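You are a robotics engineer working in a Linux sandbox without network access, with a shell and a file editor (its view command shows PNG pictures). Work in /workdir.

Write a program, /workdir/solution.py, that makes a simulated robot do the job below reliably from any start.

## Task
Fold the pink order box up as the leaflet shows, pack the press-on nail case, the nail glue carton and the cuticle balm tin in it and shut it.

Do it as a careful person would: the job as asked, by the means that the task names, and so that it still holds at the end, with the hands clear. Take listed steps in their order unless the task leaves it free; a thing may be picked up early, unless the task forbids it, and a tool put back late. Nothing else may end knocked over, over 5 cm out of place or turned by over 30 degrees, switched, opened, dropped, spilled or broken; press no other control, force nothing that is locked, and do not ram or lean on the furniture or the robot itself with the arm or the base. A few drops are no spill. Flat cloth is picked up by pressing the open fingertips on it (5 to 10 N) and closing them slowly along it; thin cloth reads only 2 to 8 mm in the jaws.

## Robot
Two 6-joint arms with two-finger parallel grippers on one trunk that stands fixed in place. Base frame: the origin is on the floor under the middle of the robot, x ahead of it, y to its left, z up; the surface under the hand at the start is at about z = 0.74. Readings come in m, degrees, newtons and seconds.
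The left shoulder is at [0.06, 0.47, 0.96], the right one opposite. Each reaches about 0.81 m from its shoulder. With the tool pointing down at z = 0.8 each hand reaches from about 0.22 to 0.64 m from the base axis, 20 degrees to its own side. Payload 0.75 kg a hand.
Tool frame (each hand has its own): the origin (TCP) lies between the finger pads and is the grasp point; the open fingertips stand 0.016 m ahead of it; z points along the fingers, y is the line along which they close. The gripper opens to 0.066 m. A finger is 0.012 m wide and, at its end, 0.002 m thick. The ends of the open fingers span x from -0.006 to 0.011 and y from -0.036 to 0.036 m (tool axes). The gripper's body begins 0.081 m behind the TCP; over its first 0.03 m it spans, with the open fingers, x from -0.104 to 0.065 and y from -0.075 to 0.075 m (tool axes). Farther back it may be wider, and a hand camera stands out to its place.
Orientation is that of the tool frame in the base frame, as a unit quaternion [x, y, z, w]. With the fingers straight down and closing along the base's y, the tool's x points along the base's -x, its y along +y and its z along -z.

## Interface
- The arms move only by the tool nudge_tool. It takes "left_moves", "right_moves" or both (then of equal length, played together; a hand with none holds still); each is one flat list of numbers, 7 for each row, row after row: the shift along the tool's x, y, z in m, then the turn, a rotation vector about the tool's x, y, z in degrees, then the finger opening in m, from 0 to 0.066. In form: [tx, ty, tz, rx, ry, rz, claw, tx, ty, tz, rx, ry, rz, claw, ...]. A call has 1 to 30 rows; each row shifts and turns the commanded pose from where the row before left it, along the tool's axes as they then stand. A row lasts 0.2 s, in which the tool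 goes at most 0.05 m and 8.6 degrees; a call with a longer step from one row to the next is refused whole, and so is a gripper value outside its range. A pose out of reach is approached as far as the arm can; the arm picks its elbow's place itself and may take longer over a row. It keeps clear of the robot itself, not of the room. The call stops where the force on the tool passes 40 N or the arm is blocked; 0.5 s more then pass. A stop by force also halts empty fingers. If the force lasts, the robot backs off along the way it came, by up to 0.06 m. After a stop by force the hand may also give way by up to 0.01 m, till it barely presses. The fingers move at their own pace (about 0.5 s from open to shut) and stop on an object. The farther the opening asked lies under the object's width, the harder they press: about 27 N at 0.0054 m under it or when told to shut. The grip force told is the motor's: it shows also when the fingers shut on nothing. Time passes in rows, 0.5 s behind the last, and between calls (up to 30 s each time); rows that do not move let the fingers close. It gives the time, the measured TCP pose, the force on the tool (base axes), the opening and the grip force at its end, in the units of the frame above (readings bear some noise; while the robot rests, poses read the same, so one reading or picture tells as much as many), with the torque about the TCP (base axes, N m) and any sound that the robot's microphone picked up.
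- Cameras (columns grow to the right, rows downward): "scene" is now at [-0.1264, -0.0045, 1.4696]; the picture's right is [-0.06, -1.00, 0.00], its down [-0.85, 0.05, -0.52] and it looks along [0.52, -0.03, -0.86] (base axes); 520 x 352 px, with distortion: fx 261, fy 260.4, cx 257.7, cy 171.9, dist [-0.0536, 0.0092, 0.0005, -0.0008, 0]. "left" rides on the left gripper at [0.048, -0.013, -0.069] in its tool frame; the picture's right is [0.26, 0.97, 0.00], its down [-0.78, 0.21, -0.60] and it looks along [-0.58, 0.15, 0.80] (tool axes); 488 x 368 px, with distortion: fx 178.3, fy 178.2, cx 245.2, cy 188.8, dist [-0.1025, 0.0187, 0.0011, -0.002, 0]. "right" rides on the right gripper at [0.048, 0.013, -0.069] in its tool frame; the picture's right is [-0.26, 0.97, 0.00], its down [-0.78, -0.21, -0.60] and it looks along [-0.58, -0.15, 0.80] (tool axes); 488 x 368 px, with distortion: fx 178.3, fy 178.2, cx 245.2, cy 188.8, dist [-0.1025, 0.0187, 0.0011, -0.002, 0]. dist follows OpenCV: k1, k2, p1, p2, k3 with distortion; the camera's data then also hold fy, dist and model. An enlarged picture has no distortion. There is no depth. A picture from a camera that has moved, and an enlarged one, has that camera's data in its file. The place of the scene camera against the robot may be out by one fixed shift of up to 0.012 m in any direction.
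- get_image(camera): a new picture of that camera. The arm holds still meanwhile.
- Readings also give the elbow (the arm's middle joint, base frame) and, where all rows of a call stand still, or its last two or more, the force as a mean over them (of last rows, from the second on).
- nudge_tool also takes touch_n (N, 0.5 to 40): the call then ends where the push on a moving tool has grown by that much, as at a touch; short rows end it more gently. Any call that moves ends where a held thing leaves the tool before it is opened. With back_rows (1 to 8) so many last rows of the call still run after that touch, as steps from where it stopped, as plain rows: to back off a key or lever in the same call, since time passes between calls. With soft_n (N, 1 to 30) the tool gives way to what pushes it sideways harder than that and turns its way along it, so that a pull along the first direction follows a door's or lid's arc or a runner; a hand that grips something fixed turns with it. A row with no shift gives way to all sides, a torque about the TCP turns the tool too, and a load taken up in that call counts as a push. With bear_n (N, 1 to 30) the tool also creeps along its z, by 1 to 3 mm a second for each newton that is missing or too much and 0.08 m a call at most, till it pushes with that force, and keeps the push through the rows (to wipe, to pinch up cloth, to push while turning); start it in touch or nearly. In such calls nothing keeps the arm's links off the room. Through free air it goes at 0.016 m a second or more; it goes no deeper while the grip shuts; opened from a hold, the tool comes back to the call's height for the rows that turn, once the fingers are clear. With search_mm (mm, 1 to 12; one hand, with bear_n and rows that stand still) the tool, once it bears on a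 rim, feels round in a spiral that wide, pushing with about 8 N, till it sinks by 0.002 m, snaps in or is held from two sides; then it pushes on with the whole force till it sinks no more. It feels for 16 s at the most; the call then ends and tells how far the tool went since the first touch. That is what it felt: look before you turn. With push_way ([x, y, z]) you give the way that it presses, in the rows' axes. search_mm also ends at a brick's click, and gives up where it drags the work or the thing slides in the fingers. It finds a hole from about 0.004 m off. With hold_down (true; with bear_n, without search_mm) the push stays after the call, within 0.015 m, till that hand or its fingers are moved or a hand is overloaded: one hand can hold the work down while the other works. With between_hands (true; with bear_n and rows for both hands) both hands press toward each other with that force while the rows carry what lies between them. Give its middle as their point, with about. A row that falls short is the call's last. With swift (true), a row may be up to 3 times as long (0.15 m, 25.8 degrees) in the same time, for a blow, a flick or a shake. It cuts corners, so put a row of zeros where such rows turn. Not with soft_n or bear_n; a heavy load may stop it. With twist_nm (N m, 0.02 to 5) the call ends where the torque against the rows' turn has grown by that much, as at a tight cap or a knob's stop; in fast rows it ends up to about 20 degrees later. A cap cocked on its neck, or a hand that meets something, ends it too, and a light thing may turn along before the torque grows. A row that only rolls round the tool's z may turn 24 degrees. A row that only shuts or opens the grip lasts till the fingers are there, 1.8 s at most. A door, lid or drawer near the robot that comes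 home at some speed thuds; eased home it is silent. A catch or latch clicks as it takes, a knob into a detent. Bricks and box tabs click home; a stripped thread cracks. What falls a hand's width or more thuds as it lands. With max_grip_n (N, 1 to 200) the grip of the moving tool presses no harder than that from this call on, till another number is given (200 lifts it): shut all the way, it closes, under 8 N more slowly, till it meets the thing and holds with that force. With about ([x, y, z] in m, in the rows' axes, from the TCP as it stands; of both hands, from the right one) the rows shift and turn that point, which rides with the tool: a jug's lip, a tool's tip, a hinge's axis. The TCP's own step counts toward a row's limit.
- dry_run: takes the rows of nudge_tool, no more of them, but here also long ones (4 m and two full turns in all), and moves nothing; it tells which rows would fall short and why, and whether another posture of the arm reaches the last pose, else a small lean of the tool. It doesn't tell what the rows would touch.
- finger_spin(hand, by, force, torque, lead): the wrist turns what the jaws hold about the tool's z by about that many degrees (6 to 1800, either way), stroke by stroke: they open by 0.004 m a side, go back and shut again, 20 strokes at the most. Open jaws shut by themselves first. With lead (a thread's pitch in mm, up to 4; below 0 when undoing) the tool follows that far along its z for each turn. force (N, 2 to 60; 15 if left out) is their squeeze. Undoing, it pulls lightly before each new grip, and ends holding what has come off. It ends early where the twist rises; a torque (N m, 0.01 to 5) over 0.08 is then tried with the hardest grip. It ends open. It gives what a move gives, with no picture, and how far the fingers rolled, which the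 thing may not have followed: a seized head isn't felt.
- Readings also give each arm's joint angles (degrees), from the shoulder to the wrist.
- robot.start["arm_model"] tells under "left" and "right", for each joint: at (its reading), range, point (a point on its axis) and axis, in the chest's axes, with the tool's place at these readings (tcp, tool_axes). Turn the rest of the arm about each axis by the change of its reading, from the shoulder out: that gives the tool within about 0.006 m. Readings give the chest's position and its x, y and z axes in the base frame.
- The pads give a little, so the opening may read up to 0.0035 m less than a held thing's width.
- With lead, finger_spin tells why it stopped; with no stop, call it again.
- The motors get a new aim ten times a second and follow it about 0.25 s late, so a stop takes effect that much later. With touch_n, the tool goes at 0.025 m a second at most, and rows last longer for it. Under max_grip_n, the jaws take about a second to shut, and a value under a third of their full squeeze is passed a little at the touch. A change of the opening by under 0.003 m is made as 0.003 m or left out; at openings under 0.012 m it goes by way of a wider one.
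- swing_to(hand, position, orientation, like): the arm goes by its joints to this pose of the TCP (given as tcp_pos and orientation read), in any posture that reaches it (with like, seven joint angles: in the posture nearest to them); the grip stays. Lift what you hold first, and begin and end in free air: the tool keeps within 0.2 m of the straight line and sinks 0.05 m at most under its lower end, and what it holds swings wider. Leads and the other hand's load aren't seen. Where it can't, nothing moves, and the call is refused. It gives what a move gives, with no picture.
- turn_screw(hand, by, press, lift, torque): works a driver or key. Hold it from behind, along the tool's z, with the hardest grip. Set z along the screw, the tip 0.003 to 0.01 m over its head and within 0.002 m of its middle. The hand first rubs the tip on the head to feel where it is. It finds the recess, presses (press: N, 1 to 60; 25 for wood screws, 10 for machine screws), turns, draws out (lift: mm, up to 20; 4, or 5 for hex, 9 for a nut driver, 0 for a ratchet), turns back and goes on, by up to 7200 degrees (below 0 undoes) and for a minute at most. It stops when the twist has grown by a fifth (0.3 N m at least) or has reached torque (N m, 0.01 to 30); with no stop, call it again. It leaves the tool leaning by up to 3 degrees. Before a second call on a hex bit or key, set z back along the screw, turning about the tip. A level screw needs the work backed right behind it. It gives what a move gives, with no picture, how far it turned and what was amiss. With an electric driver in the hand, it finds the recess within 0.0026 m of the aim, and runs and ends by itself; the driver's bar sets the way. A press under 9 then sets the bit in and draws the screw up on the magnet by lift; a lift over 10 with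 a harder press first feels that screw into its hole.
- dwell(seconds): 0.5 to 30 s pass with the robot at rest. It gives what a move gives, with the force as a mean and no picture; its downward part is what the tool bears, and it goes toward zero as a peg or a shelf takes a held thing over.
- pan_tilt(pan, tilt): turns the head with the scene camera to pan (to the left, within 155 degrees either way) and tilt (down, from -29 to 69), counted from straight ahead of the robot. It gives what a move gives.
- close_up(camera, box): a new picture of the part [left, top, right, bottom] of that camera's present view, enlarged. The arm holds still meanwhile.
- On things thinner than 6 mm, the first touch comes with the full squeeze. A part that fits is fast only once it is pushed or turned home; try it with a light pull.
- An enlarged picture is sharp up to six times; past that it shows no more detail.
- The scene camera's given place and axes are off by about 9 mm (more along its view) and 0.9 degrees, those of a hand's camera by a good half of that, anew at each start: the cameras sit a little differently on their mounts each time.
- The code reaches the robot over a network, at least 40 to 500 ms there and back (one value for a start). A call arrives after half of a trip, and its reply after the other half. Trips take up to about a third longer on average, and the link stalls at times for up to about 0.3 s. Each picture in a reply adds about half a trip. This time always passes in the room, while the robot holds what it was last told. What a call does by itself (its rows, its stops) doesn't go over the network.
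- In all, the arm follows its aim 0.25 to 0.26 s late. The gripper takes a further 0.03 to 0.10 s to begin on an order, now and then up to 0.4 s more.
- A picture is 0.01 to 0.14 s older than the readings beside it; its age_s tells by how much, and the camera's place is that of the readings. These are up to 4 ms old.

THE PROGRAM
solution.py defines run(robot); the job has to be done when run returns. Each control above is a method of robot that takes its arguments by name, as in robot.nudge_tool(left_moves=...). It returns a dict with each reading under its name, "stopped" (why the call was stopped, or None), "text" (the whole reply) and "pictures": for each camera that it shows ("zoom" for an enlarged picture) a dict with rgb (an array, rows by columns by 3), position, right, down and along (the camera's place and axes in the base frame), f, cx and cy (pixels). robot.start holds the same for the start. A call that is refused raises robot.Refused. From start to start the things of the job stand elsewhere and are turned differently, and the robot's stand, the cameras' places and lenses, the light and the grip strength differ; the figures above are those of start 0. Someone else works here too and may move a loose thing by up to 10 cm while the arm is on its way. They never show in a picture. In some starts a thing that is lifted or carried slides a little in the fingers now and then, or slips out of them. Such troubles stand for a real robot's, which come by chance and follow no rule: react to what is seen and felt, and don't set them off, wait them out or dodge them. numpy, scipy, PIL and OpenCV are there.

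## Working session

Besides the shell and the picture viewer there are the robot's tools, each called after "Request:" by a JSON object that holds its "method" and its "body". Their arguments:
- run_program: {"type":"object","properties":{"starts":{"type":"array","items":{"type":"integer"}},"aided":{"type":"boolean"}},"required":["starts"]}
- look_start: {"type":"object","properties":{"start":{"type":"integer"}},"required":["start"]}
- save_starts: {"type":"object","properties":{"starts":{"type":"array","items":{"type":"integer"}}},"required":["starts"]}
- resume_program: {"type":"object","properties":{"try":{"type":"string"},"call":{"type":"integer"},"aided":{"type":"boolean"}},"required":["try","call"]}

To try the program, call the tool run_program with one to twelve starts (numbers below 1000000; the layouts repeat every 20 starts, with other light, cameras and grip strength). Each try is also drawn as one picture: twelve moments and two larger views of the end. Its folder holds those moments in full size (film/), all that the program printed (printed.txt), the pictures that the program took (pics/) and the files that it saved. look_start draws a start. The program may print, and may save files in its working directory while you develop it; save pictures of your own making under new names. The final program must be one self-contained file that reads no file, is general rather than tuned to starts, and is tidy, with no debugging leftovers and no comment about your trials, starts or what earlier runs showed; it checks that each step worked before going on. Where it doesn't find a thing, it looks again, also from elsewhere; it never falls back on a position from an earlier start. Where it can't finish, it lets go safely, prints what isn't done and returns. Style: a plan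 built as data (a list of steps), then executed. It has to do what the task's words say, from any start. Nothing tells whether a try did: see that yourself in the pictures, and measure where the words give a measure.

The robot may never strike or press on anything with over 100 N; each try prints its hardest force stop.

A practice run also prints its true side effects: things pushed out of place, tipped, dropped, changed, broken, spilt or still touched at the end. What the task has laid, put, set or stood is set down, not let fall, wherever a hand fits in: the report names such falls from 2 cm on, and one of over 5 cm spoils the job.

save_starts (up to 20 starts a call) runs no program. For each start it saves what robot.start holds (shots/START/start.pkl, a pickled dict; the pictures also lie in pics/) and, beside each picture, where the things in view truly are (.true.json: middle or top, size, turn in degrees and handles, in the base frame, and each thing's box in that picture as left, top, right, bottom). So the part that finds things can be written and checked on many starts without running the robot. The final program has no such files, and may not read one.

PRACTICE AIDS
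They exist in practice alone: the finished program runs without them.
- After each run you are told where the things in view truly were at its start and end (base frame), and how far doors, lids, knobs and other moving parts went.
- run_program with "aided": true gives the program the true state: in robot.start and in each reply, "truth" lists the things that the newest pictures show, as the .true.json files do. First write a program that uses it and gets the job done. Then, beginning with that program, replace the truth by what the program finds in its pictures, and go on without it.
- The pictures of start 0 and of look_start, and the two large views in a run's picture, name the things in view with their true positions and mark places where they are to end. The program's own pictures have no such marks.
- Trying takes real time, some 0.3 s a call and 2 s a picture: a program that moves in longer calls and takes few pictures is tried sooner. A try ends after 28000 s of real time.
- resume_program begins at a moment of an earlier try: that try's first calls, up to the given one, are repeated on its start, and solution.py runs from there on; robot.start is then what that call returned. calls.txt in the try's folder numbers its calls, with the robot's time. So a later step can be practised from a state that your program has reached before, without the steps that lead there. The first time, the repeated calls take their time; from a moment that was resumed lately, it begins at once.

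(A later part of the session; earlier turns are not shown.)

```bash
cd /workdir && cat src/55_tracking.py src/58_articles.py src/60_hands.py
```

```text
# ---------------------------------------------------------------- following the box as it is folded

Edges = namedtuple("Edges", "point across half band backed usable")


def edges_of(names):
    return np.flatnonzero(np.isin(EDGE_PANEL, [list(PANELS).index(name) for name in names]))


class BoxFit:
    """Fits the box's place and crease angles to pictures, by the edges where its pink ends.

    A state is (x, y, yaw) followed by the angles of CREASES. Cut edges show as bands that are not pink."""

    def __init__(self, pictures, place, angles):
        self.pictures, self.layers = pictures, {}
        self.state = np.r_[place, [angles[name] for name in CREASES]]
        self.spread, self.support = np.full(len(self.state), np.inf), 0.0

    @property
    def place(self):
        return self.state[:3].copy()

    @property
    def angles(self):
        return dict(zip(CREASES, self.state[3:].tolist()))

    def pinkness(self, picture, scale):
        if (picture, scale) not in self.layers:
            zoom = picture.pixels_per_mm(on_table(self.place)[:3, 3])
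            pink = np.maximum(cv2.GaussianBlur(picture.magenta, (0, 0), 0.5 * scale * zoom), -25)
            level = cv2.GaussianBlur(cv2.dilate(pink, np.ones((int(12 * zoom) | 1,) * 2)), (0, 0), 4 * zoom)
            self.layers[picture, scale] = pink / np.maximum(level, 40)
        return self.layers[picture, scale]

    @staticmethod
    def poses(states):
        poses = panel_poses(dict(zip(CREASES, states.T[3:])))
        frame = on_table(states[:, :3])
        return np.stack([frame @ T for T in poses.values()], 1)

    @staticmethod
    def placed(poses, which, vectors, shift=1):
        own = poses[:, EDGE_PANEL[which]]
        return np.einsum("hnij,nj->hni", own[..., :3, :3], vectors[which]) + shift * own[..., :3, 3]

    def edges(self, picture, states, which):
        """How the chosen edge points would look in each of the states."""
        eye, poses = picture.camera[:3, 3], self.poses(states)
        point, out = self.placed(poses, which, EDGE_POINT), self.placed(poses, which, EDGE_OUT, 0)
        normal, ray = poses[..., :3, 2][:, EDGE_PANEL[which]], unit(point - eye)
        across = unit(np.cross(np.cross(normal, out), ray))
        across *= np.where(dot(across, out) < 0, -1, 1)[..., None]
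        half = CARD / 2 * np.abs(dot(normal, across))
        band = EDGE_CUT[which] & (dot(out, ray) < 0)
        back, number = inverse(poses).astype(np.float32), np.arange(len(PANELS))[:, None]
        start = carry(back, [eye])

        def crossings(offset):
            """How far behind the edge a ray that passes it by that much meets each of the other panels."""
            way = carry(back, (point + offset[..., None] * across)[:, None]) - start
            t = (CARD / 2 - start[..., 2]) / np.where(np.abs(way[..., 2]) < 1e-3, 1e-3, way[..., 2])
            hit = (panel_at(start + t[..., None] * way) == number) & (number != EDGE_PANEL[which]) & (t > 0)
            return np.where(hit, (t - 1) * np.linalg.norm(point - eye, axis=-1)[:, None], np.inf).min(1)

        outside, inside = crossings(half + 2.5), crossings(-half - 2.5)
        backed = outside < np.inf
        usable = (outside > 6) & (inside > -1) & (~backed | band & (half > 0.6)) & picture.shows(point)
        return Edges(point, across, half, band, backed, usable)

    def contrast(self, picture, edges, scale, shift=0.0):
        """How well the picture shows each edge, if it lies that much farther out."""
        layer, gap = self.pinkness(picture, scale), 0.4 + 0.8 * scale

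        def at(offset):
            return picture.at_points(layer, edges.point + (offset + shift)[..., None] * edges.across)

        end = np.where(edges.band, -edges.half, edges.half)
        inside, outside = at(end - gap), at(np.where(edges.backed, edges.half, end) + gap)
        ridge = np.minimum(inside, outside) - at(0 * end)
        return np.clip(np.where(edges.backed, (1 + scale) * ridge, inside - outside), -0.2, 1.0) * edges.usable

    def score(self, states, which, scale):
        seen = [(picture, self.edges(picture, states, which)) for picture in self.pictures]
        shifts = np.array([-0.8, 0.8])[:, None, None] * scale
        return sum((self.contrast(picture, edges, scale, shifts).max(0) - 0.3 * edges.usable).sum(1) for picture, edges in seen)

    def search(self, changes, which, scale):
        """Take the best of the changes to the state, as told first by the chosen edges and then by all."""
        states = self.state + changes
        rough = [self.score(part, which[::1 + len(which) // 160], scale) for part in np.array_split(states, 1 + len(states) // 200)]
        states = states[np.argsort(np.concatenate(rough))[-80:]]
        self.state = states[np.argmax(self.score(states, edges_of(PANELS), scale))]

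    def search_place(self, reach, turn, step, which):
        shifts = grid(steps(-reach, reach, step), steps(-reach, reach, step), steps(-turn, turn, 0.45 * step))
        self.search(np.pad(shifts, ((0, 0), (0, len(CREASES)))), which, max(1.0, 0.6 * step))

    def search_angles(self, ranges, step):
        """Try the angles of a chain of creases over their ranges, all combined."""
        columns = [3 + CREASES.index(name) for name in ranges]
        values = grid(*(steps(low, high, step) for low, high in ranges.values()))
        changes = np.zeros((len(values), len(self.state)))
        changes[:, columns] = values - self.state[columns]
        self.search(changes, edges_of(carried_by(next(iter(ranges)))), max(1.0, 0.5 * step))

    def refine(self, expected, doubt, every, reaches):
        """Least squares on the offsets of the nearest edges, with the expected state as a prior."""
        for reach in reaches:
            points = self.placed(self.poses(self.state + np.vstack([0 * doubt, 0.1 * np.eye(len(doubt))])), every, EDGE_POINT)
            slopes, offsets, usable = [], [], 0
            for picture in self.pictures:
                edges = self.edges(picture, self.state[None], every)
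                score = self.contrast(picture, edges, 1.0, np.arange(-reach - 0.5, reach + 0.6, 0.5)[:, None]).T
                offset, height = best_peak(score)
                found = height > 0.25
                slopes.append(dot(points[1:] - points[0], edges.across).T[found] / 0.1)
                offsets.append(0.5 * offset[found])
                usable += edges.usable.sum()
            J, r, change = np.vstack(slopes), np.concatenate(offsets), np.zeros(len(doubt))
            for _ in range(4):
                weight = 1 / (1 + ((r - J @ change) / (0.4 * reach)) ** 2)
                known = J.T @ (J * weight[:, None]) + np.diag(doubt ** -2.0)
                change = np.linalg.solve(known, J.T @ (r * weight) + (expected - self.state) / doubt ** 2)
            self.state = self.state + change
        self.spread, self.support = np.sqrt(np.diag(inverse(known))), np.sum(weight > 0.4) / max(usable, 60)

    def run(self, chains=(), lost=False):
        """chains: for each chain of creases that may have changed, {crease: (lowest, highest angle)}.

        The angles are sought both near the expected ones and over their whole ranges; the better fit is kept."""
        doubt = np.r_[100, 100, 50, np.full(len(CREASES), 1.5)]
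        still = edges_of(set(PANELS) - {name for chain in chains for name in carried_by(next(iter(chain)))})
        if lost:
            self.search_place(140, 45, 14, still)
        self.search_place(20, 9, 5, still)
        self.refine(self.state, doubt, still, (5, 3))
        expected, angles, fits = self.state, self.angles, []
        doubt[[3 + CREASES.index(name) for chain in chains for name in chain]] = 20.0
        for span in (12, 360) if chains else (0,):
            self.state = expected
            for chain in chains:
                ranges = {name: np.clip(angles[name] + np.array([-span, span]), *limits) for name, limits in chain.items()}
                cells = np.prod([np.ptp(limits) for limits in ranges.values()])
                self.search_angles(ranges, max(2.0, (cells / 700) ** (1 / len(chain))))
            self.refine(expected, doubt, edges_of(PANELS), (4, 3, 2, 1.5))
            fits.append((self.score(self.state[None], edges_of(PANELS), 1.0)[0] - span / 180, self.state, self.spread, self.support))
        _, self.state, self.spread, self.support = max(fits, key=lambda fit: fit[0])
        return self
# ---------------------------------------------------------------- the articles

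ARTICLE_HEIGHT, BOARD_HEIGHT = 17.0, 8.0
Article = namedtuple("Article", "name length width hue least mark depth slot")
Found = namedtuple("Found", "place floor score")

# hue weighs red, green and blue; mark is the outline of what has that hue, depth how far down that reaches.
ARTICLES = [
    Article("press-on nail case", 80, 45, (1, -1, 0), 0.27, grid([-32, 32], [-10, 10]), 0.0, (-32, 2, 90)),
    Article("nail glue carton", 70, 26, (-1, 0.5, 0.5), 0.5, grid([-35, 35], [-13, 13]), ARTICLE_HEIGHT, (32, 23, 0)),
    Article("cuticle balm tin", 42, 42, (0.3, 0.7, -1), 0.62, [21 * rot_z(a)[:2, 0] for a in range(0, 360, 20)], ARTICLE_HEIGHT, (31, -21, 0))]


def match_article(picture, article, middle, reach, floor, step):
    """The best place for the article within reach of the middle, if it stood that far above the table."""
    top, half = TABLE_Z + floor + ARTICLE_HEIGHT, int(68 / step)
    around = np.arange(-half - int(reach / step), half + int(reach / step) + 1) * step
    view = picture.top_view(middle[0] + around, middle[1] + around, top)
    blurred = cv2.GaussianBlur(view, (0, 0), (1.0 if article.depth else 2.5) / step)
    hue = blurred @ np.array(article.hue, np.float32) / np.maximum(blurred.mean(2), 35)
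    votes, eye = np.clip((hue - article.least) / 0.15, -1, 1), picture.camera[:3, 3]
    foot = (eye[:2] - middle[:2]) * article.depth / (eye[2] - top)
    best = Found(None, floor, 0.0)
    for yaw in np.arange(0, 180, 2 * step) if article.length > article.width else [0]:
        corners = np.array(article.mark) @ rot_z(yaw)[:2, :2].T
        outline = np.round((np.vstack([corners, corners + foot])[:, ::-1] / step + half) * 16).astype(np.int32)
        shape = cv2.fillConvexPoly(np.zeros((2 * half + 1,) * 2, np.float32), cv2.convexHull(outline), 1.0, shift=4)
        rim = cv2.dilate(shape, cv2.getStructuringElement(cv2.MORPH_ELLIPSE, (2 * int(7 / step) + 1,) * 2)) - shape
        score = cv2.matchTemplate(votes, (shape / shape.sum() - rim / rim.sum()) / 2, cv2.TM_CCORR)
        i, j = np.unravel_index(score.argmax(), score.shape)
        if score[i, j] > best.score:
            best = Found(np.array([middle[0] + around[i + half], middle[1] + around[j + half], yaw]), floor, float(score[i, j]))
    return best


def face_article(picture, article, found):
    """The place of an article whose print was found, from the edges of its top."""
    half = np.array([article.length, article.width, 0]) / 2
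    out = np.repeat([X, -X, Y, -Y], 9, 0)
    points = out * half + np.cross(UP, out) * half * np.tile(np.linspace(-0.8, 0.8, 9), 4)[:, None]
    points[:, 2] = found.floor + ARTICLE_HEIGHT
    nearby = on_table(found.place) @ on_table(grid(steps(-5, 5, 1), steps(-12, 12, 1), steps(-4, 4, 1)))
    nearby[:, 2, 3] = TABLE_Z
    green = picture.rgb[..., 1].astype(np.float32)
    contrast = picture.at_points(green, carry(nearby, points - 1.5 * out)) - picture.at_points(green, carry(nearby, points + 1.5 * out))
    best = nearby[np.clip(contrast, -30, 60).sum(1).argmax()]
    return found._replace(place=np.r_[best[:2, 3], heading_of(best[:, 0])])


def stands_on_board(picture, place):
    """The board is bluish and the table is not."""
    ring = carry(on_table(place), [52 * rot_z(a)[:, 0] for a in range(0, 360, 10)])
    red, _, blue = picture.at_points(picture.rgb.astype(np.float32), ring[None])[0].T
    return np.mean(blue > 0.98 * red) > 0.4
# ---------------------------------------------------------------- a hand at work

# A waypoint's frame lies between the ends of the fingers and is given in the box's axes, as is its push.
# angles holds the creases that are bent meanwhile. A hand can take each frame in two ways, half a turn apart.
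Waypoint = namedtuple("Waypoint", "frame opening push angles", defaults=(NONE, {}))
FLIPS = np.array([pose(-TIP), pose(R=rot_z(180)) @ pose(-TIP)])


def jaws(heading, roll=0.0, pitch=0.0):
    """Fingers down, closing along the heading; roll lifts the front finger, which is the one on the heading's side."""
    return rot_z(heading) @ rot_y(-roll) @ rot_x(pitch) @ np.array([[0, 1, 0], [1, 0, 0], [0, 0, -1.0]])


def by_rear_finger(point, R, opening, push=NONE, angles=None):
    """The waypoint that puts the lowest corner of the rear fingertip at the point."""
    corner = [-np.clip(100 * R[2, 0], -5, 5), -opening / 2 - 0.6, 0]
    return Waypoint(pose(point - R @ corner, R), opening, push, angles or {})


def pinch(angles, name, point, heading, opening=0.0, back=0.0):
    """A pinch on a panel. The point and the way the fingers point are given as on the flat blank."""
    fingers = rot_z(heading)[:, 0]
    frame = pose(np.r_[point, CARD / 2][:3] - back * fingers, np.stack([np.cross(UP, fingers), UP, fingers], 1))
    return Waypoint(panel_poses(angles)[name] @ frame, opening, NONE, angles)


def aside(waypoint, shift, **changes):
    """The waypoint shifted, with no push."""
    return waypoint._replace(frame=pose(shift) @ waypoint.frame, **{"push": NONE, **changes})


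class Hand:
    """An arm at work on the box. The arm that holds the box meanwhile takes up half of its sideways push."""

    def __init__(self, job, arm, flip=0, holder=None):
        self.job, self.rig, self.arm, self.flip, self.holder = job, job.rig, arm, flip, holder

    def tool(self, waypoint):
        return self.job.box @ waypoint.frame @ FLIPS[self.flip]

    def miss(self, waypoint):
        """From the rear fingertip to where it should be."""
        frame = inverse(self.job.box) @ self.arm.tool @ inverse(FLIPS[self.flip])
        return carry(waypoint.frame, -waypoint.opening / 2 * Y) - carry(frame, -self.arm.gap / 2 * Y)

    def hop(self, waypoint, load=()):
        self.job.hop(self.arm, self.tool(waypoint), waypoint.opening, load)

    def go(self, *waypoints, speed=60.0, rest=0, settle=False):
        axes, holder = self.job.box[:3, :3], self.holder
        track = self.rig.track(self.arm, [(self.tool(w), w.opening, axes @ w.push) for w in waypoints], speed)
        tracks = {self.arm: track}
        if holder:
            tracks[holder] = [(holder.goal, 0.0, np.r_[-0.5 * push[:2], holder.push[2]]) for _, _, push in track]
        self.rig.play(tracks, rest)
        if settle:
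            self.rig.settle(self.arm)

    def follow(self, waypoints, most=12.0):
        """Along the waypoints against a load: the push is raised until the fingertip keeps up."""
        extra = 0.0
        self.go(waypoints[0], speed=30, rest=1)
        for before, waypoint in zip(waypoints, waypoints[1:]):
            way = unit(self.miss(waypoint) - self.miss(before))
            for _ in range(4):
                self.go(waypoint._replace(push=waypoint.push + extra * way), speed=30)
                miss = self.miss(waypoint)
                if np.linalg.norm(miss) > 20:
                    raise Trouble(f"the {self.arm.name} finger slipped or stuck")
                extra = np.clip(extra + 0.7 * (miss @ way) / self.arm.give(self.job.box[:3, :3] @ way), -4, most)
                if miss @ way < (1 if waypoint is waypoints[-1] else 4):
                    break

    def take(self, thinnest, thickest, force=200):
        """Shut the fingers on something of about that thickness."""
        if not thinnest < self.rig.grip(self.arm, 0, max_grip_n=force) < thickest:
            raise Trouble(f"the {self.arm.name} hand closed to {self.arm.gap:.1f} mm")
```

```bash
cd /workdir && cat src/65_tasks.py
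```

```text
# ---------------------------------------------------------------- tasks

PITCHES = (0, 8, -8, 16, -16, 24, -24)
SPINS = np.array([pose(R=rot_z(spin)) for spin in range(0, 360, 30)])


def holds_on_flat(spots):
    """Frames for shut fingers that press on flat card, as an array [spot and lean, spin]."""
    leans = [(0, 0)] + [(heading, lean) for lean in (14, 24, 32, 39) for heading in range(0, 360, 24)]
    return np.array([pose([*spot, CARD], aim(*lean)) for spot in spots for lean in leans])[:, None] @ SPINS


def holds_on_front_wall():
    """Frames for shut fingers that press on the finished front wall from in front, their tips lying along it."""
    frames = [by_rear_finger(np.array([x, -63.0, 49.0]), aim(heading, lean, spin - heading + 90), 0).frame
              for x in (-30, 0, 30) for lean in (32, 38, 45) for heading in range(30, 151, 15)
              for spin in (-135, -112, -90, -68, -45, 45, 68, 90, 112, 135)]
    return np.reshape(frames, (-1, 10, 4, 4))


class Task:
    """One piece of work. Each of its styles is a tuple of arguments for way and perform, led by a pitch or tilt.

    way lists the key waypoints, from the first in free air to the last. chains names the creases that may change,
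    and outcome the angles that they should have afterwards."""

    styles, holds, hold_force, chains, outcome = [(pitch,) for pitch in PITCHES], None, 0.0, (), {}
    among_walls = False

    def __init__(self, name, job):
        self.name, self.job, self.angles = name, job, dict(job.angles)

    def way(self, *style):
        raise NotImplementedError

    def fetch(self, *style):
        """Waypoints in the robot's axes that come before the way."""
        return []

    def approach(self, hand, *style):
        hand.hop(self.way(*style)[0])
        self.job.observe()

    def perform(self, hand, *style):
        raise NotImplementedError


class Hinge:
    """A panel that starts out flat, seen in the plane across its crease. The rear finger works on it from outside."""

    def __init__(self, name, at, heading, length, stiffness, pitch):
        self.name, self.heading, self.length, self.stiffness, self.pitch = name, heading, length, stiffness, pitch
        self.out, self.at = rot_z(heading)[:, 0], np.array([*at, CARD / 2])

    def along(self, angle):
        return self.out * cos(angle) + UP * sin(angle)

    def resistance(self, angle, lever):
        return self.stiffness * min(angle, 8.4 + 0.4 * angle) / lever * self.along(angle + 90)

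    def beside(self, height=0.0, push=NONE):
        """The finger on the table, just outside the edge."""
        point = self.at + (self.length + 7) * self.out + (height - 1.3) * UP
        return by_rear_finger(point, jaws(self.heading + 180, 2.4, self.pitch), OPEN, push)

    def on_edge(self, angle, squeeze):
        point = self.at + (self.length + 0.6) * self.along(angle) - 1.2 * self.along(angle + 90)
        push = self.resistance(angle, self.length) - squeeze * self.along(0.7 * angle)
        return by_rear_finger(point, jaws(self.heading + 180, 2.4, self.pitch), 58.0, push)

    def behind(self, angle, overlap=10.0):
        """The finger outside the panel, reaching that far below its edge."""
        roll = np.interp(angle, [20, 70], [2.4, 10])
        lean = min(roll + 5.7, 90 - angle)
        edge = self.at + self.length * self.along(angle) - 2 * self.along(angle + 90)
        point = edge - min(overlap, (edge[2] - 1.5) / max(cos(lean), 0.1)) * self.along(90 - lean)
        push = self.resistance(angle, self.length - np.interp(angle, [60, 85], [0, overlap]))
        return by_rear_finger(point, jaws(self.heading + 180, roll, self.pitch), np.interp(angle, [45, 90], [58, 36]),
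                              push - np.interp(angle, [30, 60], [4, 1]) * self.along(angle), {self.name: angle})

    def lift(self, hand, squeeze, top=42):
        """Press on the cut edge and raise it by friction until the crease takes a set."""
        hand.go(self.beside(8), settle=True)
        hand.go(self.beside(0, -6 * UP), speed=30, rest=1)
        self.at = self.at - np.clip(hand.miss(self.beside())[2], -4, 4) * UP
        touch = self.on_edge(0, squeeze)
        hand.go(touch._replace(push=touch.push - 2 * UP), speed=30, rest=3)
        hand.follow([self.on_edge(angle, squeeze) for angle in steps(0, top, 7)])
        hand.go(self.on_edge(0.8 * top, 3), self.on_edge(0.55 * top, 3), aside(self.on_edge(0.45 * top, 0), 3 * self.out, opening=OPEN))


class RaiseSide(Task):
    """Lift a side's edge, then push the side well past upright, so that it springs back to upright."""

    styles = [(pitch, y) for pitch in PITCHES for y in (-35, 0, 35)]
    holds, hold_force = holds_on_flat(grid([-30, 0, 30], [-48, -24, 24, 48])), 17.0

    def __init__(self, job, side):
        super().__init__(side + " side", job)
        self.sign, self.ears = SIDES[side], (side + " front ear", side + " back ear")
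        self.chains = [{self.name: (0, 110), self.ears[0]: (-50, 10)}, {self.ears[1]: (-50, 10)}]
        self.outcome = {self.name: 89.0, **dict.fromkeys(self.ears, -20.0)}
        self.top = job.overfold(self.name, 149, 90, 160)

    def hinge(self, pitch, y):
        return Hinge(self.name, (self.sign * SIDE_X, y), 90 - 90 * self.sign, WALL, 4.0, pitch)

    def way(self, *style):
        hinge, first = self.hinge(*style), self.angles[self.name]
        start = hinge.beside() if first < 30 else hinge.behind(first - 16)
        sweep = [hinge.behind(angle) for angle in np.linspace(max(first, 40), self.top, 4)]
        return [aside(start, 65 * UP), start, *sweep, aside(hinge.behind(72), 55 * UP, angles=self.outcome)]

    def perform(self, hand, *style):
        job, hinge = self.job, self.hinge(*style)
        for squeeze in (9, 11, 13):
            if job.angles[self.name] < 8:
                hinge = self.hinge(*style)
                hinge.lift(hand, squeeze)
                hand.go(hinge.beside(30))
                job.observe([{self.name: (0, 40)}], {self.name: 12.0}, hand.arm)
        first = job.angles[self.name]
        if first < 8:
            raise Trouble("its edge could not be lifted")
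        hand.go(hinge.beside(2.5) if first < 30 else aside(hinge.behind(first - 16), NONE), settle=True)
        hand.follow([hinge.behind(angle) for angle in steps(first, self.top, 10)])
        job.overfolded[self.name] = self.top
        hand.rig.dwell(30)
        hand.go(*(aside(hinge.behind(angle), NONE, opening=36.0) for angle in steps(self.top - 10, 72, 10)))


class Twist(Task):
    """Pinch a small panel, turn it well past square, and bring it back to square."""

    def __init__(self, name, job, point, top, wait, posture):
        super().__init__(name, job)
        self.point, self.wait, self.posture = point, wait, posture
        self.top = 90 if self.angles[name] > 90 else job.overfold(name, top, 91, 166)
        self.outcome = {name: 90.0, **posture}

    def heading(self, tilt):
        raise NotImplementedError

    def at(self, angle, tilt, opening=0.0, back=0.0):
        return pinch({**self.angles, **self.posture, self.name: angle}, self.name, self.point, self.heading(tilt), opening, back)

    def start(self, tilt, back=0.0):
        return pinch(self.angles, self.name, self.point, self.heading(tilt), 28.0, back)

    def way(self, tilt):
        turn = [self.at(angle, tilt) for angle in np.linspace(self.angles[self.name], self.top, 7)]
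        return [self.start(tilt, 45), *turn, self.at(90, tilt, 20.0, 45)]

    def perform(self, hand, tilt):
        hand.go(self.start(tilt, 20), settle=True)
        hand.go(self.start(tilt), rest=1)
        hand.take(0.8, 7)
        hand.go(*(self.at(angle, tilt) for angle in steps(self.angles[self.name], self.top, 5.5)), rest=1)
        self.job.overfolded[self.name] = self.top
        hand.rig.dwell(self.wait)
        hand.go(*(self.at(angle, tilt) for angle in steps(self.top, 90, 5.5)), rest=1)
        hand.rig.grip(hand.arm, 20)


class TurnEar(Twist):
    styles = [(0,)]
    holds, hold_force = holds_on_flat(np.vstack([grid([-50, 0, 50], [-145, -35, 35, 150]), [(0, -95), (0, 95)]])), 12.0

    def __init__(self, job, side, end):
        self.sign, wall = SIDES[side], side + " side"
        point = (self.sign * (SIDE_X + 33), (EAR_Y + 40) * (1 if end == "back" else -1))
        super().__init__(f"{side} {end} ear", job, point, 157, 10, {wall: min(job.angles[wall], 89.0)})
        self.chains = [{wall: (75, 100), self.name: (-50, 125)}]

    def heading(self, tilt):
        return 90 + 90 * self.sign


class TurnWing(Twist):
    styles = [(27,), (35,)]
    holds, hold_force = holds_on_flat(grid([-40, 0, 40], [-25, 0, 20])), 12.0

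    def __init__(self, job, side):
        self.sign = SIDES[side]
        super().__init__(side + " wing", job, (self.sign * (WING_X + 31), 206), 153, 30, {})
        self.chains = [LID_CHAIN, {self.name: (-20, 125)}]

    def heading(self, tilt):
        return -90 - self.sign * tilt


LID_CHAIN = {"back": (-3, 95), "lid": (-3, 100)}


class BuildFront(Task):
    """Crease the wall top, raise the front wall, roll the inner wall over the ears and press its tabs home.

    The rows give the rear fingertip's y and z, the roll, the opening and the push along y and z."""

    CURL = [(-161, 3, 2.4, 66, 4, 0), (-155, 13, 5, 66, 4, 1), (-147, 25, 8, 66, 4, 1), (-137, 37, 8, 66, 3, 1),
            (-122, 48, 5, 66, 2, 1), (-105, 55, 2.4, 66, 2, 0), (-92, 52, 2.4, 66, 2, -1), (-85, 46, 2.4, 66, 1, -1)]
    UNCURL = [(-100, 58, 2.4, 66), (-135, 55, 10, 66)]
    UNDER = [(-130, 20, 18, 66), (-122, 4, 18, 66)]
    RAISE = [(-114, 4, 18, 66, 4, 0), (-111, 9, 18, 66, 4, 4), (-106, 16, 21, 66, 4, 5), (-100, 23, 24, 66, 4, 5),
             (-92, 29, 27, 66, 5, 4), (-84, 34, 30, 66, 6, 3), (-76, 37, 33, 66, 7, 1), (-68.1, 39, 36, 66, 8, -1)]
    ROLL = [(-68.1, 39, 36, 47, 8, -1), (-68.1, 29, 30, 47, 8, -4), (-68.1, 26, 19, 45, 7, -5), (-68.1, 24, 8, 42, 5, -5),
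            (-68.1, 20, 2, 36, 3, -4), (-68.1, 14.5, 0, 28, 2, -3), (-68.1, 11.5, 0, 19, 0, -2), (-68.1, 10.5, 0, 9, 0, 0)]

    holds, hold_force = holds_on_flat(grid([-50, 0, 50], [20, 38])), 17.0
    chains = [{"front": (-3, 100), "top": (-3, 112), "inner": (-5, 112)}]
    outcome = {"front": 89.4, "top": 81.6, "inner": 97.5, **{name: 89.5 for name in CREASES if "side" in name or "front ear" in name}}

    @staticmethod
    def rows(rows, pitch):
        return [by_rear_finger(np.array([0, y, z]), jaws(90, roll, pitch), opening, np.array([0, *(push or (0, 0))], float))
                for y, z, roll, opening, *push in rows]

    @staticmethod
    def hinge(pitch):
        return Hinge("top", (0, -114), -90, 49.8, 4.0, pitch)

    def way(self, pitch):
        edge, work = self.hinge(pitch).beside(), self.rows(self.CURL[3::2] + self.UNDER[1:] + self.RAISE[3::4] + self.ROLL[1::3], pitch)
        work[-2] = work[-2]._replace(angles={"front": 90, "top": 90, "inner": 10})
        return [aside(edge, 70 * UP), edge, *work, aside(work[-1], 75 * UP, angles=self.outcome)]

    def perform(self, hand, pitch):
        if self.job.angles["top"] < 35:
            self.curl(hand, pitch)
        hand.go(*self.rows(self.UNCURL[1:] + self.UNDER, pitch), settle=True)
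        hand.go(*self.rows(self.RAISE, pitch), speed=40, rest=2)
        hand.go(*self.rows(self.ROLL[:1], pitch), rest=2)
        hand.go(*self.rows(self.ROLL[1:], pitch), speed=30)
        for height in (11, 9, 8, 8, 8):
            if hand.rig.grip(hand.arm, 0, max_grip_n=200) < 11:
                break
            hand.go(*self.rows([(-70, height, 0, min(hand.arm.gap + 7, 32), 2, -3)], pitch), rest=4)
            hand.go(*(w._replace(opening=0.0) for w in self.rows([(-68.1, height, 0, 9)], pitch)))
        else:
            raise Trouble("the inner wall did not come down")
        self.press(hand, pitch)

    def curl(self, hand, pitch):
        job = self.job
        for squeeze in (7, 9, 11):
            if self.edge_height() < 7:
                self.hinge(pitch).lift(hand, squeeze)
                hand.go(self.hinge(pitch).beside(30))
                job.observe([{"top": (-3, 40), "inner": (-3, 40)}], {"top": 5.0, "inner": 5.0}, hand.arm)
        if self.edge_height() < 7:
            raise Trouble("its edge could not be lifted")
        hand.go(self.hinge(pitch).beside(3), settle=True)
        hand.go(*self.rows(self.CURL, pitch), rest=1)
        hand.rig.dwell(10)
        hand.go(*self.rows(self.UNCURL, pitch))
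        job.observe(self.chains, {"front": 8.0, "top": 55.0, "inner": 12.0}, hand.arm)
        if job.angles["top"] < 35:
            raise Trouble("the wall top was not creased")

    def edge_height(self):
        return on_panel(self.job.angles, "inner", 0, -163.8, 0)[2]

    def press(self, hand, pitch):
        clear, over = self.rows([(-76, 17, 0, 26), (-76, 68, 0, 26)], pitch)
        hand.go(clear, rest=3)
        hand.go(over)
        on_top = self.rows([(-63.8, 50, 0, 0)], pitch)[0]
        hand.go(aside(on_top, 18 * UP), rest=2)
        hand.go(aside(on_top, 8 * UP), settle=True)
        clicks = hand.rig.clicks
        for force in (6, 11, 16, 20):
            if hand.rig.clicks < clicks + 2:
                hand.go(on_top._replace(push=-force * UP), speed=30, rest=3)
        hand.go(on_top, aside(on_top, 20 * UP))


def lid_shape(turn, rest):
    """How back wall, lid and flap share a turn of the flap's edge, starting from their angles at rest."""
    shares = {"back": 0.535, "lid": 0.385, "flap": 0.08}
    first = sum(rest[name] for name in shares)
    return {name: share * turn + np.clip(1 - (turn - first) / 70, 0, 1) * (rest[name] - share * first) for name, share in shares.items()}


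class LiftLid(Task):
    """Press on the flap's cut edge and raise it by friction, until there is room for a finger under it."""

    styles = [(pitch, x) for pitch in PITCHES for x in (-35, 0, 35)]
    holds, hold_force = holds_on_flat(grid([-40, 0, 40], [-20, 10, 40])), 14.0
    chains, outcome = [LID_CHAIN, {"flap": (-5, 30)}], {"back": 2.0, "lid": 7.0}

    def at(self, turn, pitch, x, squeeze=0.0, drop=0.0):
        shape = lid_shape(turn, dict.fromkeys(self.angles, 0.0))
        edge = on_panel(shape, "flap", x, EDGE_Y + 0.6, 0.3)
        chord = unit(edge - [x, WALL_Y, CARD / 2])
        push = -squeeze * chord + min(0.02 * turn, 0.5) * np.cross(X, chord)
        return by_rear_finger(edge - drop * UP, jaws(-90, 2.4, pitch), 62.0, push, shape)

    def way(self, *style):
        beside = aside(self.at(0, *style), 7 * Y)
        return [aside(beside, 60 * UP), beside, self.at(46, *style), aside(beside, 60 * UP)]

    def perform(self, hand, *style):
        beside = self.way(*style)[1]
        hand.go(aside(beside, 8 * UP), settle=True)
        hand.go(beside._replace(push=-5 * UP), speed=30, rest=1)
        grasp = (*style, 4.0 + self.job.failures[self.name], np.clip(hand.miss(beside)[2], -4, 4))
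        touch = self.at(0, *grasp)
        hand.go(touch._replace(push=touch.push - 2 * UP), speed=30, rest=3)
        hand.go(*(self.at(turn, *grasp) for turn in (1, 2, 4, 8, 12, 16, 20)), speed=30)
        hand.go(*(self.at(turn, *grasp) for turn in steps(23, 46, 3)), speed=50, rest=10)
        hand.go(*(aside(self.at(turn, *style), 2 * Y) for turn in (40, 32, 24)), aside(self.at(20, *style), 15 * Y))


class RaiseLid(Task):
    """Push the lid over the box from under the flap's edge, until it stays up by itself."""

    styles = LiftLid.styles
    holds, hold_force = holds_on_front_wall(), 9.0
    chains, outcome, TOP = LiftLid.chains, {"back": 38.0, "lid": 29.0, "flap": 1.0}, 138

    def at(self, turn, pitch, x):
        shape = lid_shape(turn, self.angles)
        edge = on_panel(shape, "flap", x, EDGE_Y + 0.6, 0.3)
        chord, roll = unit(edge - [x, WALL_Y, CARD / 2]), np.interp(turn, [15, 70], [26, 2.4])
        lean = min(roll + 5.7, 90 - turn)
        point = edge - min(24, (edge[2] - 2.5) / max(cos(lean), 0.1)) * np.array([0, sin(lean), cos(lean)])
        push = np.interp(turn, [0, 140], [0.3, 1.3]) * np.cross(X, chord) - np.interp(turn, [60, 80], [1.2, 0]) * chord
        return by_rear_finger(point, jaws(-90, roll, pitch), 62.0, push, shape)

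    def way(self, *style):
        first = sum(self.angles[name] for name in self.outcome)
        sweep = [self.at(turn, *style) for turn in np.linspace(first, self.TOP, 6)]
        return [aside(sweep[0], [0, 25, 60]), aside(sweep[0], [0, 14, 2]), *sweep[1:],
                aside(self.at(52, *style), [0, 20, 45], angles=self.outcome)]

    def perform(self, hand, *style):
        first = sum(self.angles[name] for name in self.outcome)
        hand.go(self.way(*style)[1], settle=True)
        hand.go(self.at(first, *style), speed=30, rest=1)
        hand.go(*(self.at(turn, *style) for turn in steps(first, self.TOP, 4)))
        hand.rig.dwell(30)
        hand.go(*(aside(self.at(turn, *style), NONE) for turn in steps(self.TOP - 8, 52, 9)), aside(self.at(52, *style), 20 * Y), speed=90)


class BendFlap(Task):
    """Crease the flap only so far that it will spring against the front wall and keep the lid shut."""

    styles = LiftLid.styles
    holds, hold_force = TurnWing.holds, 12.0
    chains, outcome, TOP = [LID_CHAIN, {"flap": (-5, 110)}], {"back": 25.0, "lid": 28.0, "flap": 57.0}, 103

    def at(self, flap, turn, pitch, x, opening=0.0, back=0.0):
        share = turn / (self.angles["back"] + self.angles["lid"])
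        angles = {**self.angles, "back": self.angles["back"] * share, "lid": self.angles["lid"] * share, "flap": flap}
        return pinch(angles, "flap", (x, FLAP_Y + 22), pitch - 90, opening, back)

    def way(self, *style):
        flap, turn, wanted = self.angles["flap"], self.angles["back"] + self.angles["lid"], self.outcome["flap"]
        top = self.TOP if flap < wanted else wanted - 4
        bend = [self.at(flap + (top - flap) * t, turn + (35 - turn) * t, *style) for t in steps(0, 1, 0.2)]
        return [self.at(flap, turn, *style, 30.0, 50), *bend, self.at(wanted, 60, *style), self.at(wanted, 60, *style, 30.0, 45)]

    def perform(self, hand, *style):
        _, grasp, *bend, release, _ = self.way(*style)
        hand.go(grasp._replace(opening=30.0), settle=True)
        hand.take(0.8, 7)
        hand.go(*bend, rest=1)
        hand.rig.dwell(3)
        hand.go(release, rest=1)
        hand.rig.grip(hand.arm, 30)


class Pack(Task):
    """Take an article by its long sides and set it down in its place on the floor of the box."""

    among_walls, GRIP, CARRY_Z = True, 8.0, 66.0

    def __init__(self, job, article):
        super().__init__(article.name, job)
        self.article, self.found = article, job.found[article.name]
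        turns = range(0, 180, 30) if article.length == article.width else [0]
        self.styles = [(pitch, turn, end) for pitch in (0, 12, -12, 22, -22, 30, -30) for turn in turns for end in (0, 180)]

    def grasp(self, place, floor, pitch, play):
        R = jaws(place[2] + 90, 0, pitch)
        return Waypoint(pose([*place[:2], floor + 4 + 5 * abs(sin(pitch))] + 4 * R[:, 2] * [1, 1, 0], R), min(OPEN, self.article.width + play))

    def fetch(self, pitch, turn, end):
        grasp = self.grasp(self.found.place + [0, 0, turn], TABLE_Z + self.found.floor, pitch, 22)
        return [aside(grasp, (self.CARRY_Z - self.found.floor) * UP), grasp]

    def way(self, pitch, turn, end):
        put = self.grasp(np.add(self.article.slot, [0, 0, end]), CARD, pitch, 8)
        return [aside(put, self.CARRY_Z * UP), put, aside(put, self.CARRY_Z * UP)]

    def pick_up(self, *style):
        return [w._replace(frame=inverse(self.job.box) @ w.frame) for w in self.fetch(*style)]

    def approach(self, hand, *style):
        hand.hop(self.pick_up(*style)[0])
        self.job.observe()
        before, now = self.found, self.job.locate(self.article)
        if now.score > 0.45 and np.linalg.norm(now.place[:2] - before.place[:2]) > 6:
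            raise Trouble("it has been moved")

    def perform(self, hand, *style):
        article, (over, grasp) = self.article, self.pick_up(*style)
        hand.go(aside(grasp, 22 * UP), settle=True)
        hand.go(grasp, speed=40, rest=1, settle=True)
        hand.take(article.width - 6, article.width + 6, self.GRIP)
        above, put, _ = self.way(*style)
        hand.go(over._replace(opening=0.0), speed=80)
        self.check_grip(hand)
        hand.hop(above._replace(opening=0.0), grid([-article.length / 2, article.length / 2], [-article.width / 2, article.width / 2], [22]))
        hand.rig.settle(hand.arm)
        self.check_grip(hand)
        hand.go(aside(put, 8 * UP, opening=0.0), speed=50, settle=True)
        hand.go(aside(put, -1 * UP, opening=0.0, push=-1.5 * UP), speed=20, rest=2)
        hand.go(aside(put, -1 * UP), rest=4)
        hand.rig.grip(hand.arm, put.opening, max_grip_n=200)

    def check_grip(self, hand):
        if hand.arm.gap < self.article.width - 8:
            raise Trouble("it slipped out of the fingers")


class ShutLid(Task):
    """Push the lid over with the rear finger, bend the flap in with the front one, and ease the lid home."""

    TUCK = [(149, 58), (151, 66), (152, 75), (153, 85), (154, 95), (155, 105), (157, 110), (159, 112), (161, 112), (163, 112)]
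    styles = [(pitch, x) for pitch in PITCHES[:5] for x in (-25, 0, 25)]
    holds, hold_force = RaiseLid.holds, 8.0
    chains, outcome = [LID_CHAIN, {"flap": (30, 100)}], {"back": 89.0, "lid": 90.0, "flap": 89.0}

    @staticmethod
    def shape(turn, flap):
        back = np.interp(turn, [0, 110, 130, 150, 180], [0, 68, 80, 86, 88])
        return {"back": back, "lid": turn - back, "flap": flap}

    def over(self, turn, pitch, x):
        shape, roll = self.shape(turn, self.angles["flap"]), np.interp(turn, [20, 40, 70, 120, 145], [30, 14, 2.4, 2.4, 10])
        lean = min(roll + 5.7, 90 - turn)
        edge = on_panel(shape, "lid", x, FLAP_Y + 0.5, -0.5)
        point = edge - min(34, edge[2] - 3) * np.array([0, sin(lean), cos(lean)])
        return by_rear_finger(point, jaws(-90, roll, pitch), OPEN, np.interp(turn, [60, 140], [0, 1]) * panel_poses(shape)["lid"][:3, 2], shape)

    def tuck(self, turn, flap, pitch, x):
        shape = self.shape(turn, flap)
        on_lid = on_panel(shape, "lid", x, FLAP_Y - 49.5, -0.5)
        span = on_panel(shape, "flap", x, FLAP_Y + 27, -0.5) - on_lid
        R = jaws(-90, heading_of([-span[1], span[2]]), pitch)
        return by_rear_finger(on_lid, R, min(OPEN, np.linalg.norm(span) - 1.2), 0.074 * max(flap - 58, 0) * Y, shape)

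    def lower(self, turn, roll, force, pitch, x):
        shape = self.shape(turn, 95)
        return by_rear_finger(on_panel(shape, "lid", x, FLAP_Y - 49.5, -0.5), jaws(-90, roll, pitch), 60.0, -force * UP, shape)

    def way(self, *style):
        first = min(self.angles["back"] + self.angles["lid"], 140)
        start, end = self.over(first, *style), self.lower(180, 10, 0, *style)
        rise = [self.over(turn, *style) for turn in np.linspace(first, 147, 4)[1:]]
        return [aside(start, [0, 20, 70], angles={}), aside(start, 16 * Y, angles={}), *rise,
                *(self.tuck(*row, *style) for row in self.TUCK[::3]), end, aside(end, 45 * UP)]

    def perform(self, hand, *style):
        first = min(self.angles["back"] + self.angles["lid"], 140)
        hand.go(self.way(*style)[1], settle=True)
        hand.go(*(self.over(turn, *style) for turn in steps(first, 147, 6)), speed=50, rest=2)
        for rows in (self.TUCK[:3], self.TUCK[3:6], self.TUCK[6:]):
            hand.go(*(self.tuck(*row, *style) for row in rows), speed=30, rest=2)
        last = self.tuck(164, 112, *style)
        hand.go(aside(last, -3 * Y, opening=last.opening + 6, push=-UP), self.lower(166, -8, 1, *style), speed=30, rest=2)
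        for row in ((168, 0, 1), (171, 6, 1.5), (175, 10, 2), (180, 10, 3)):
            hand.go(self.lower(*row, *style), speed=30, rest=1)
            if hand.miss(self.lower(*row, *style))[2] < -9:
                raise Trouble("the lid does not go down")
        hand.go(self.lower(180, 10, 4, *style), rest=3)
        hand.go(self.lower(180, 10, 0, *style))
```

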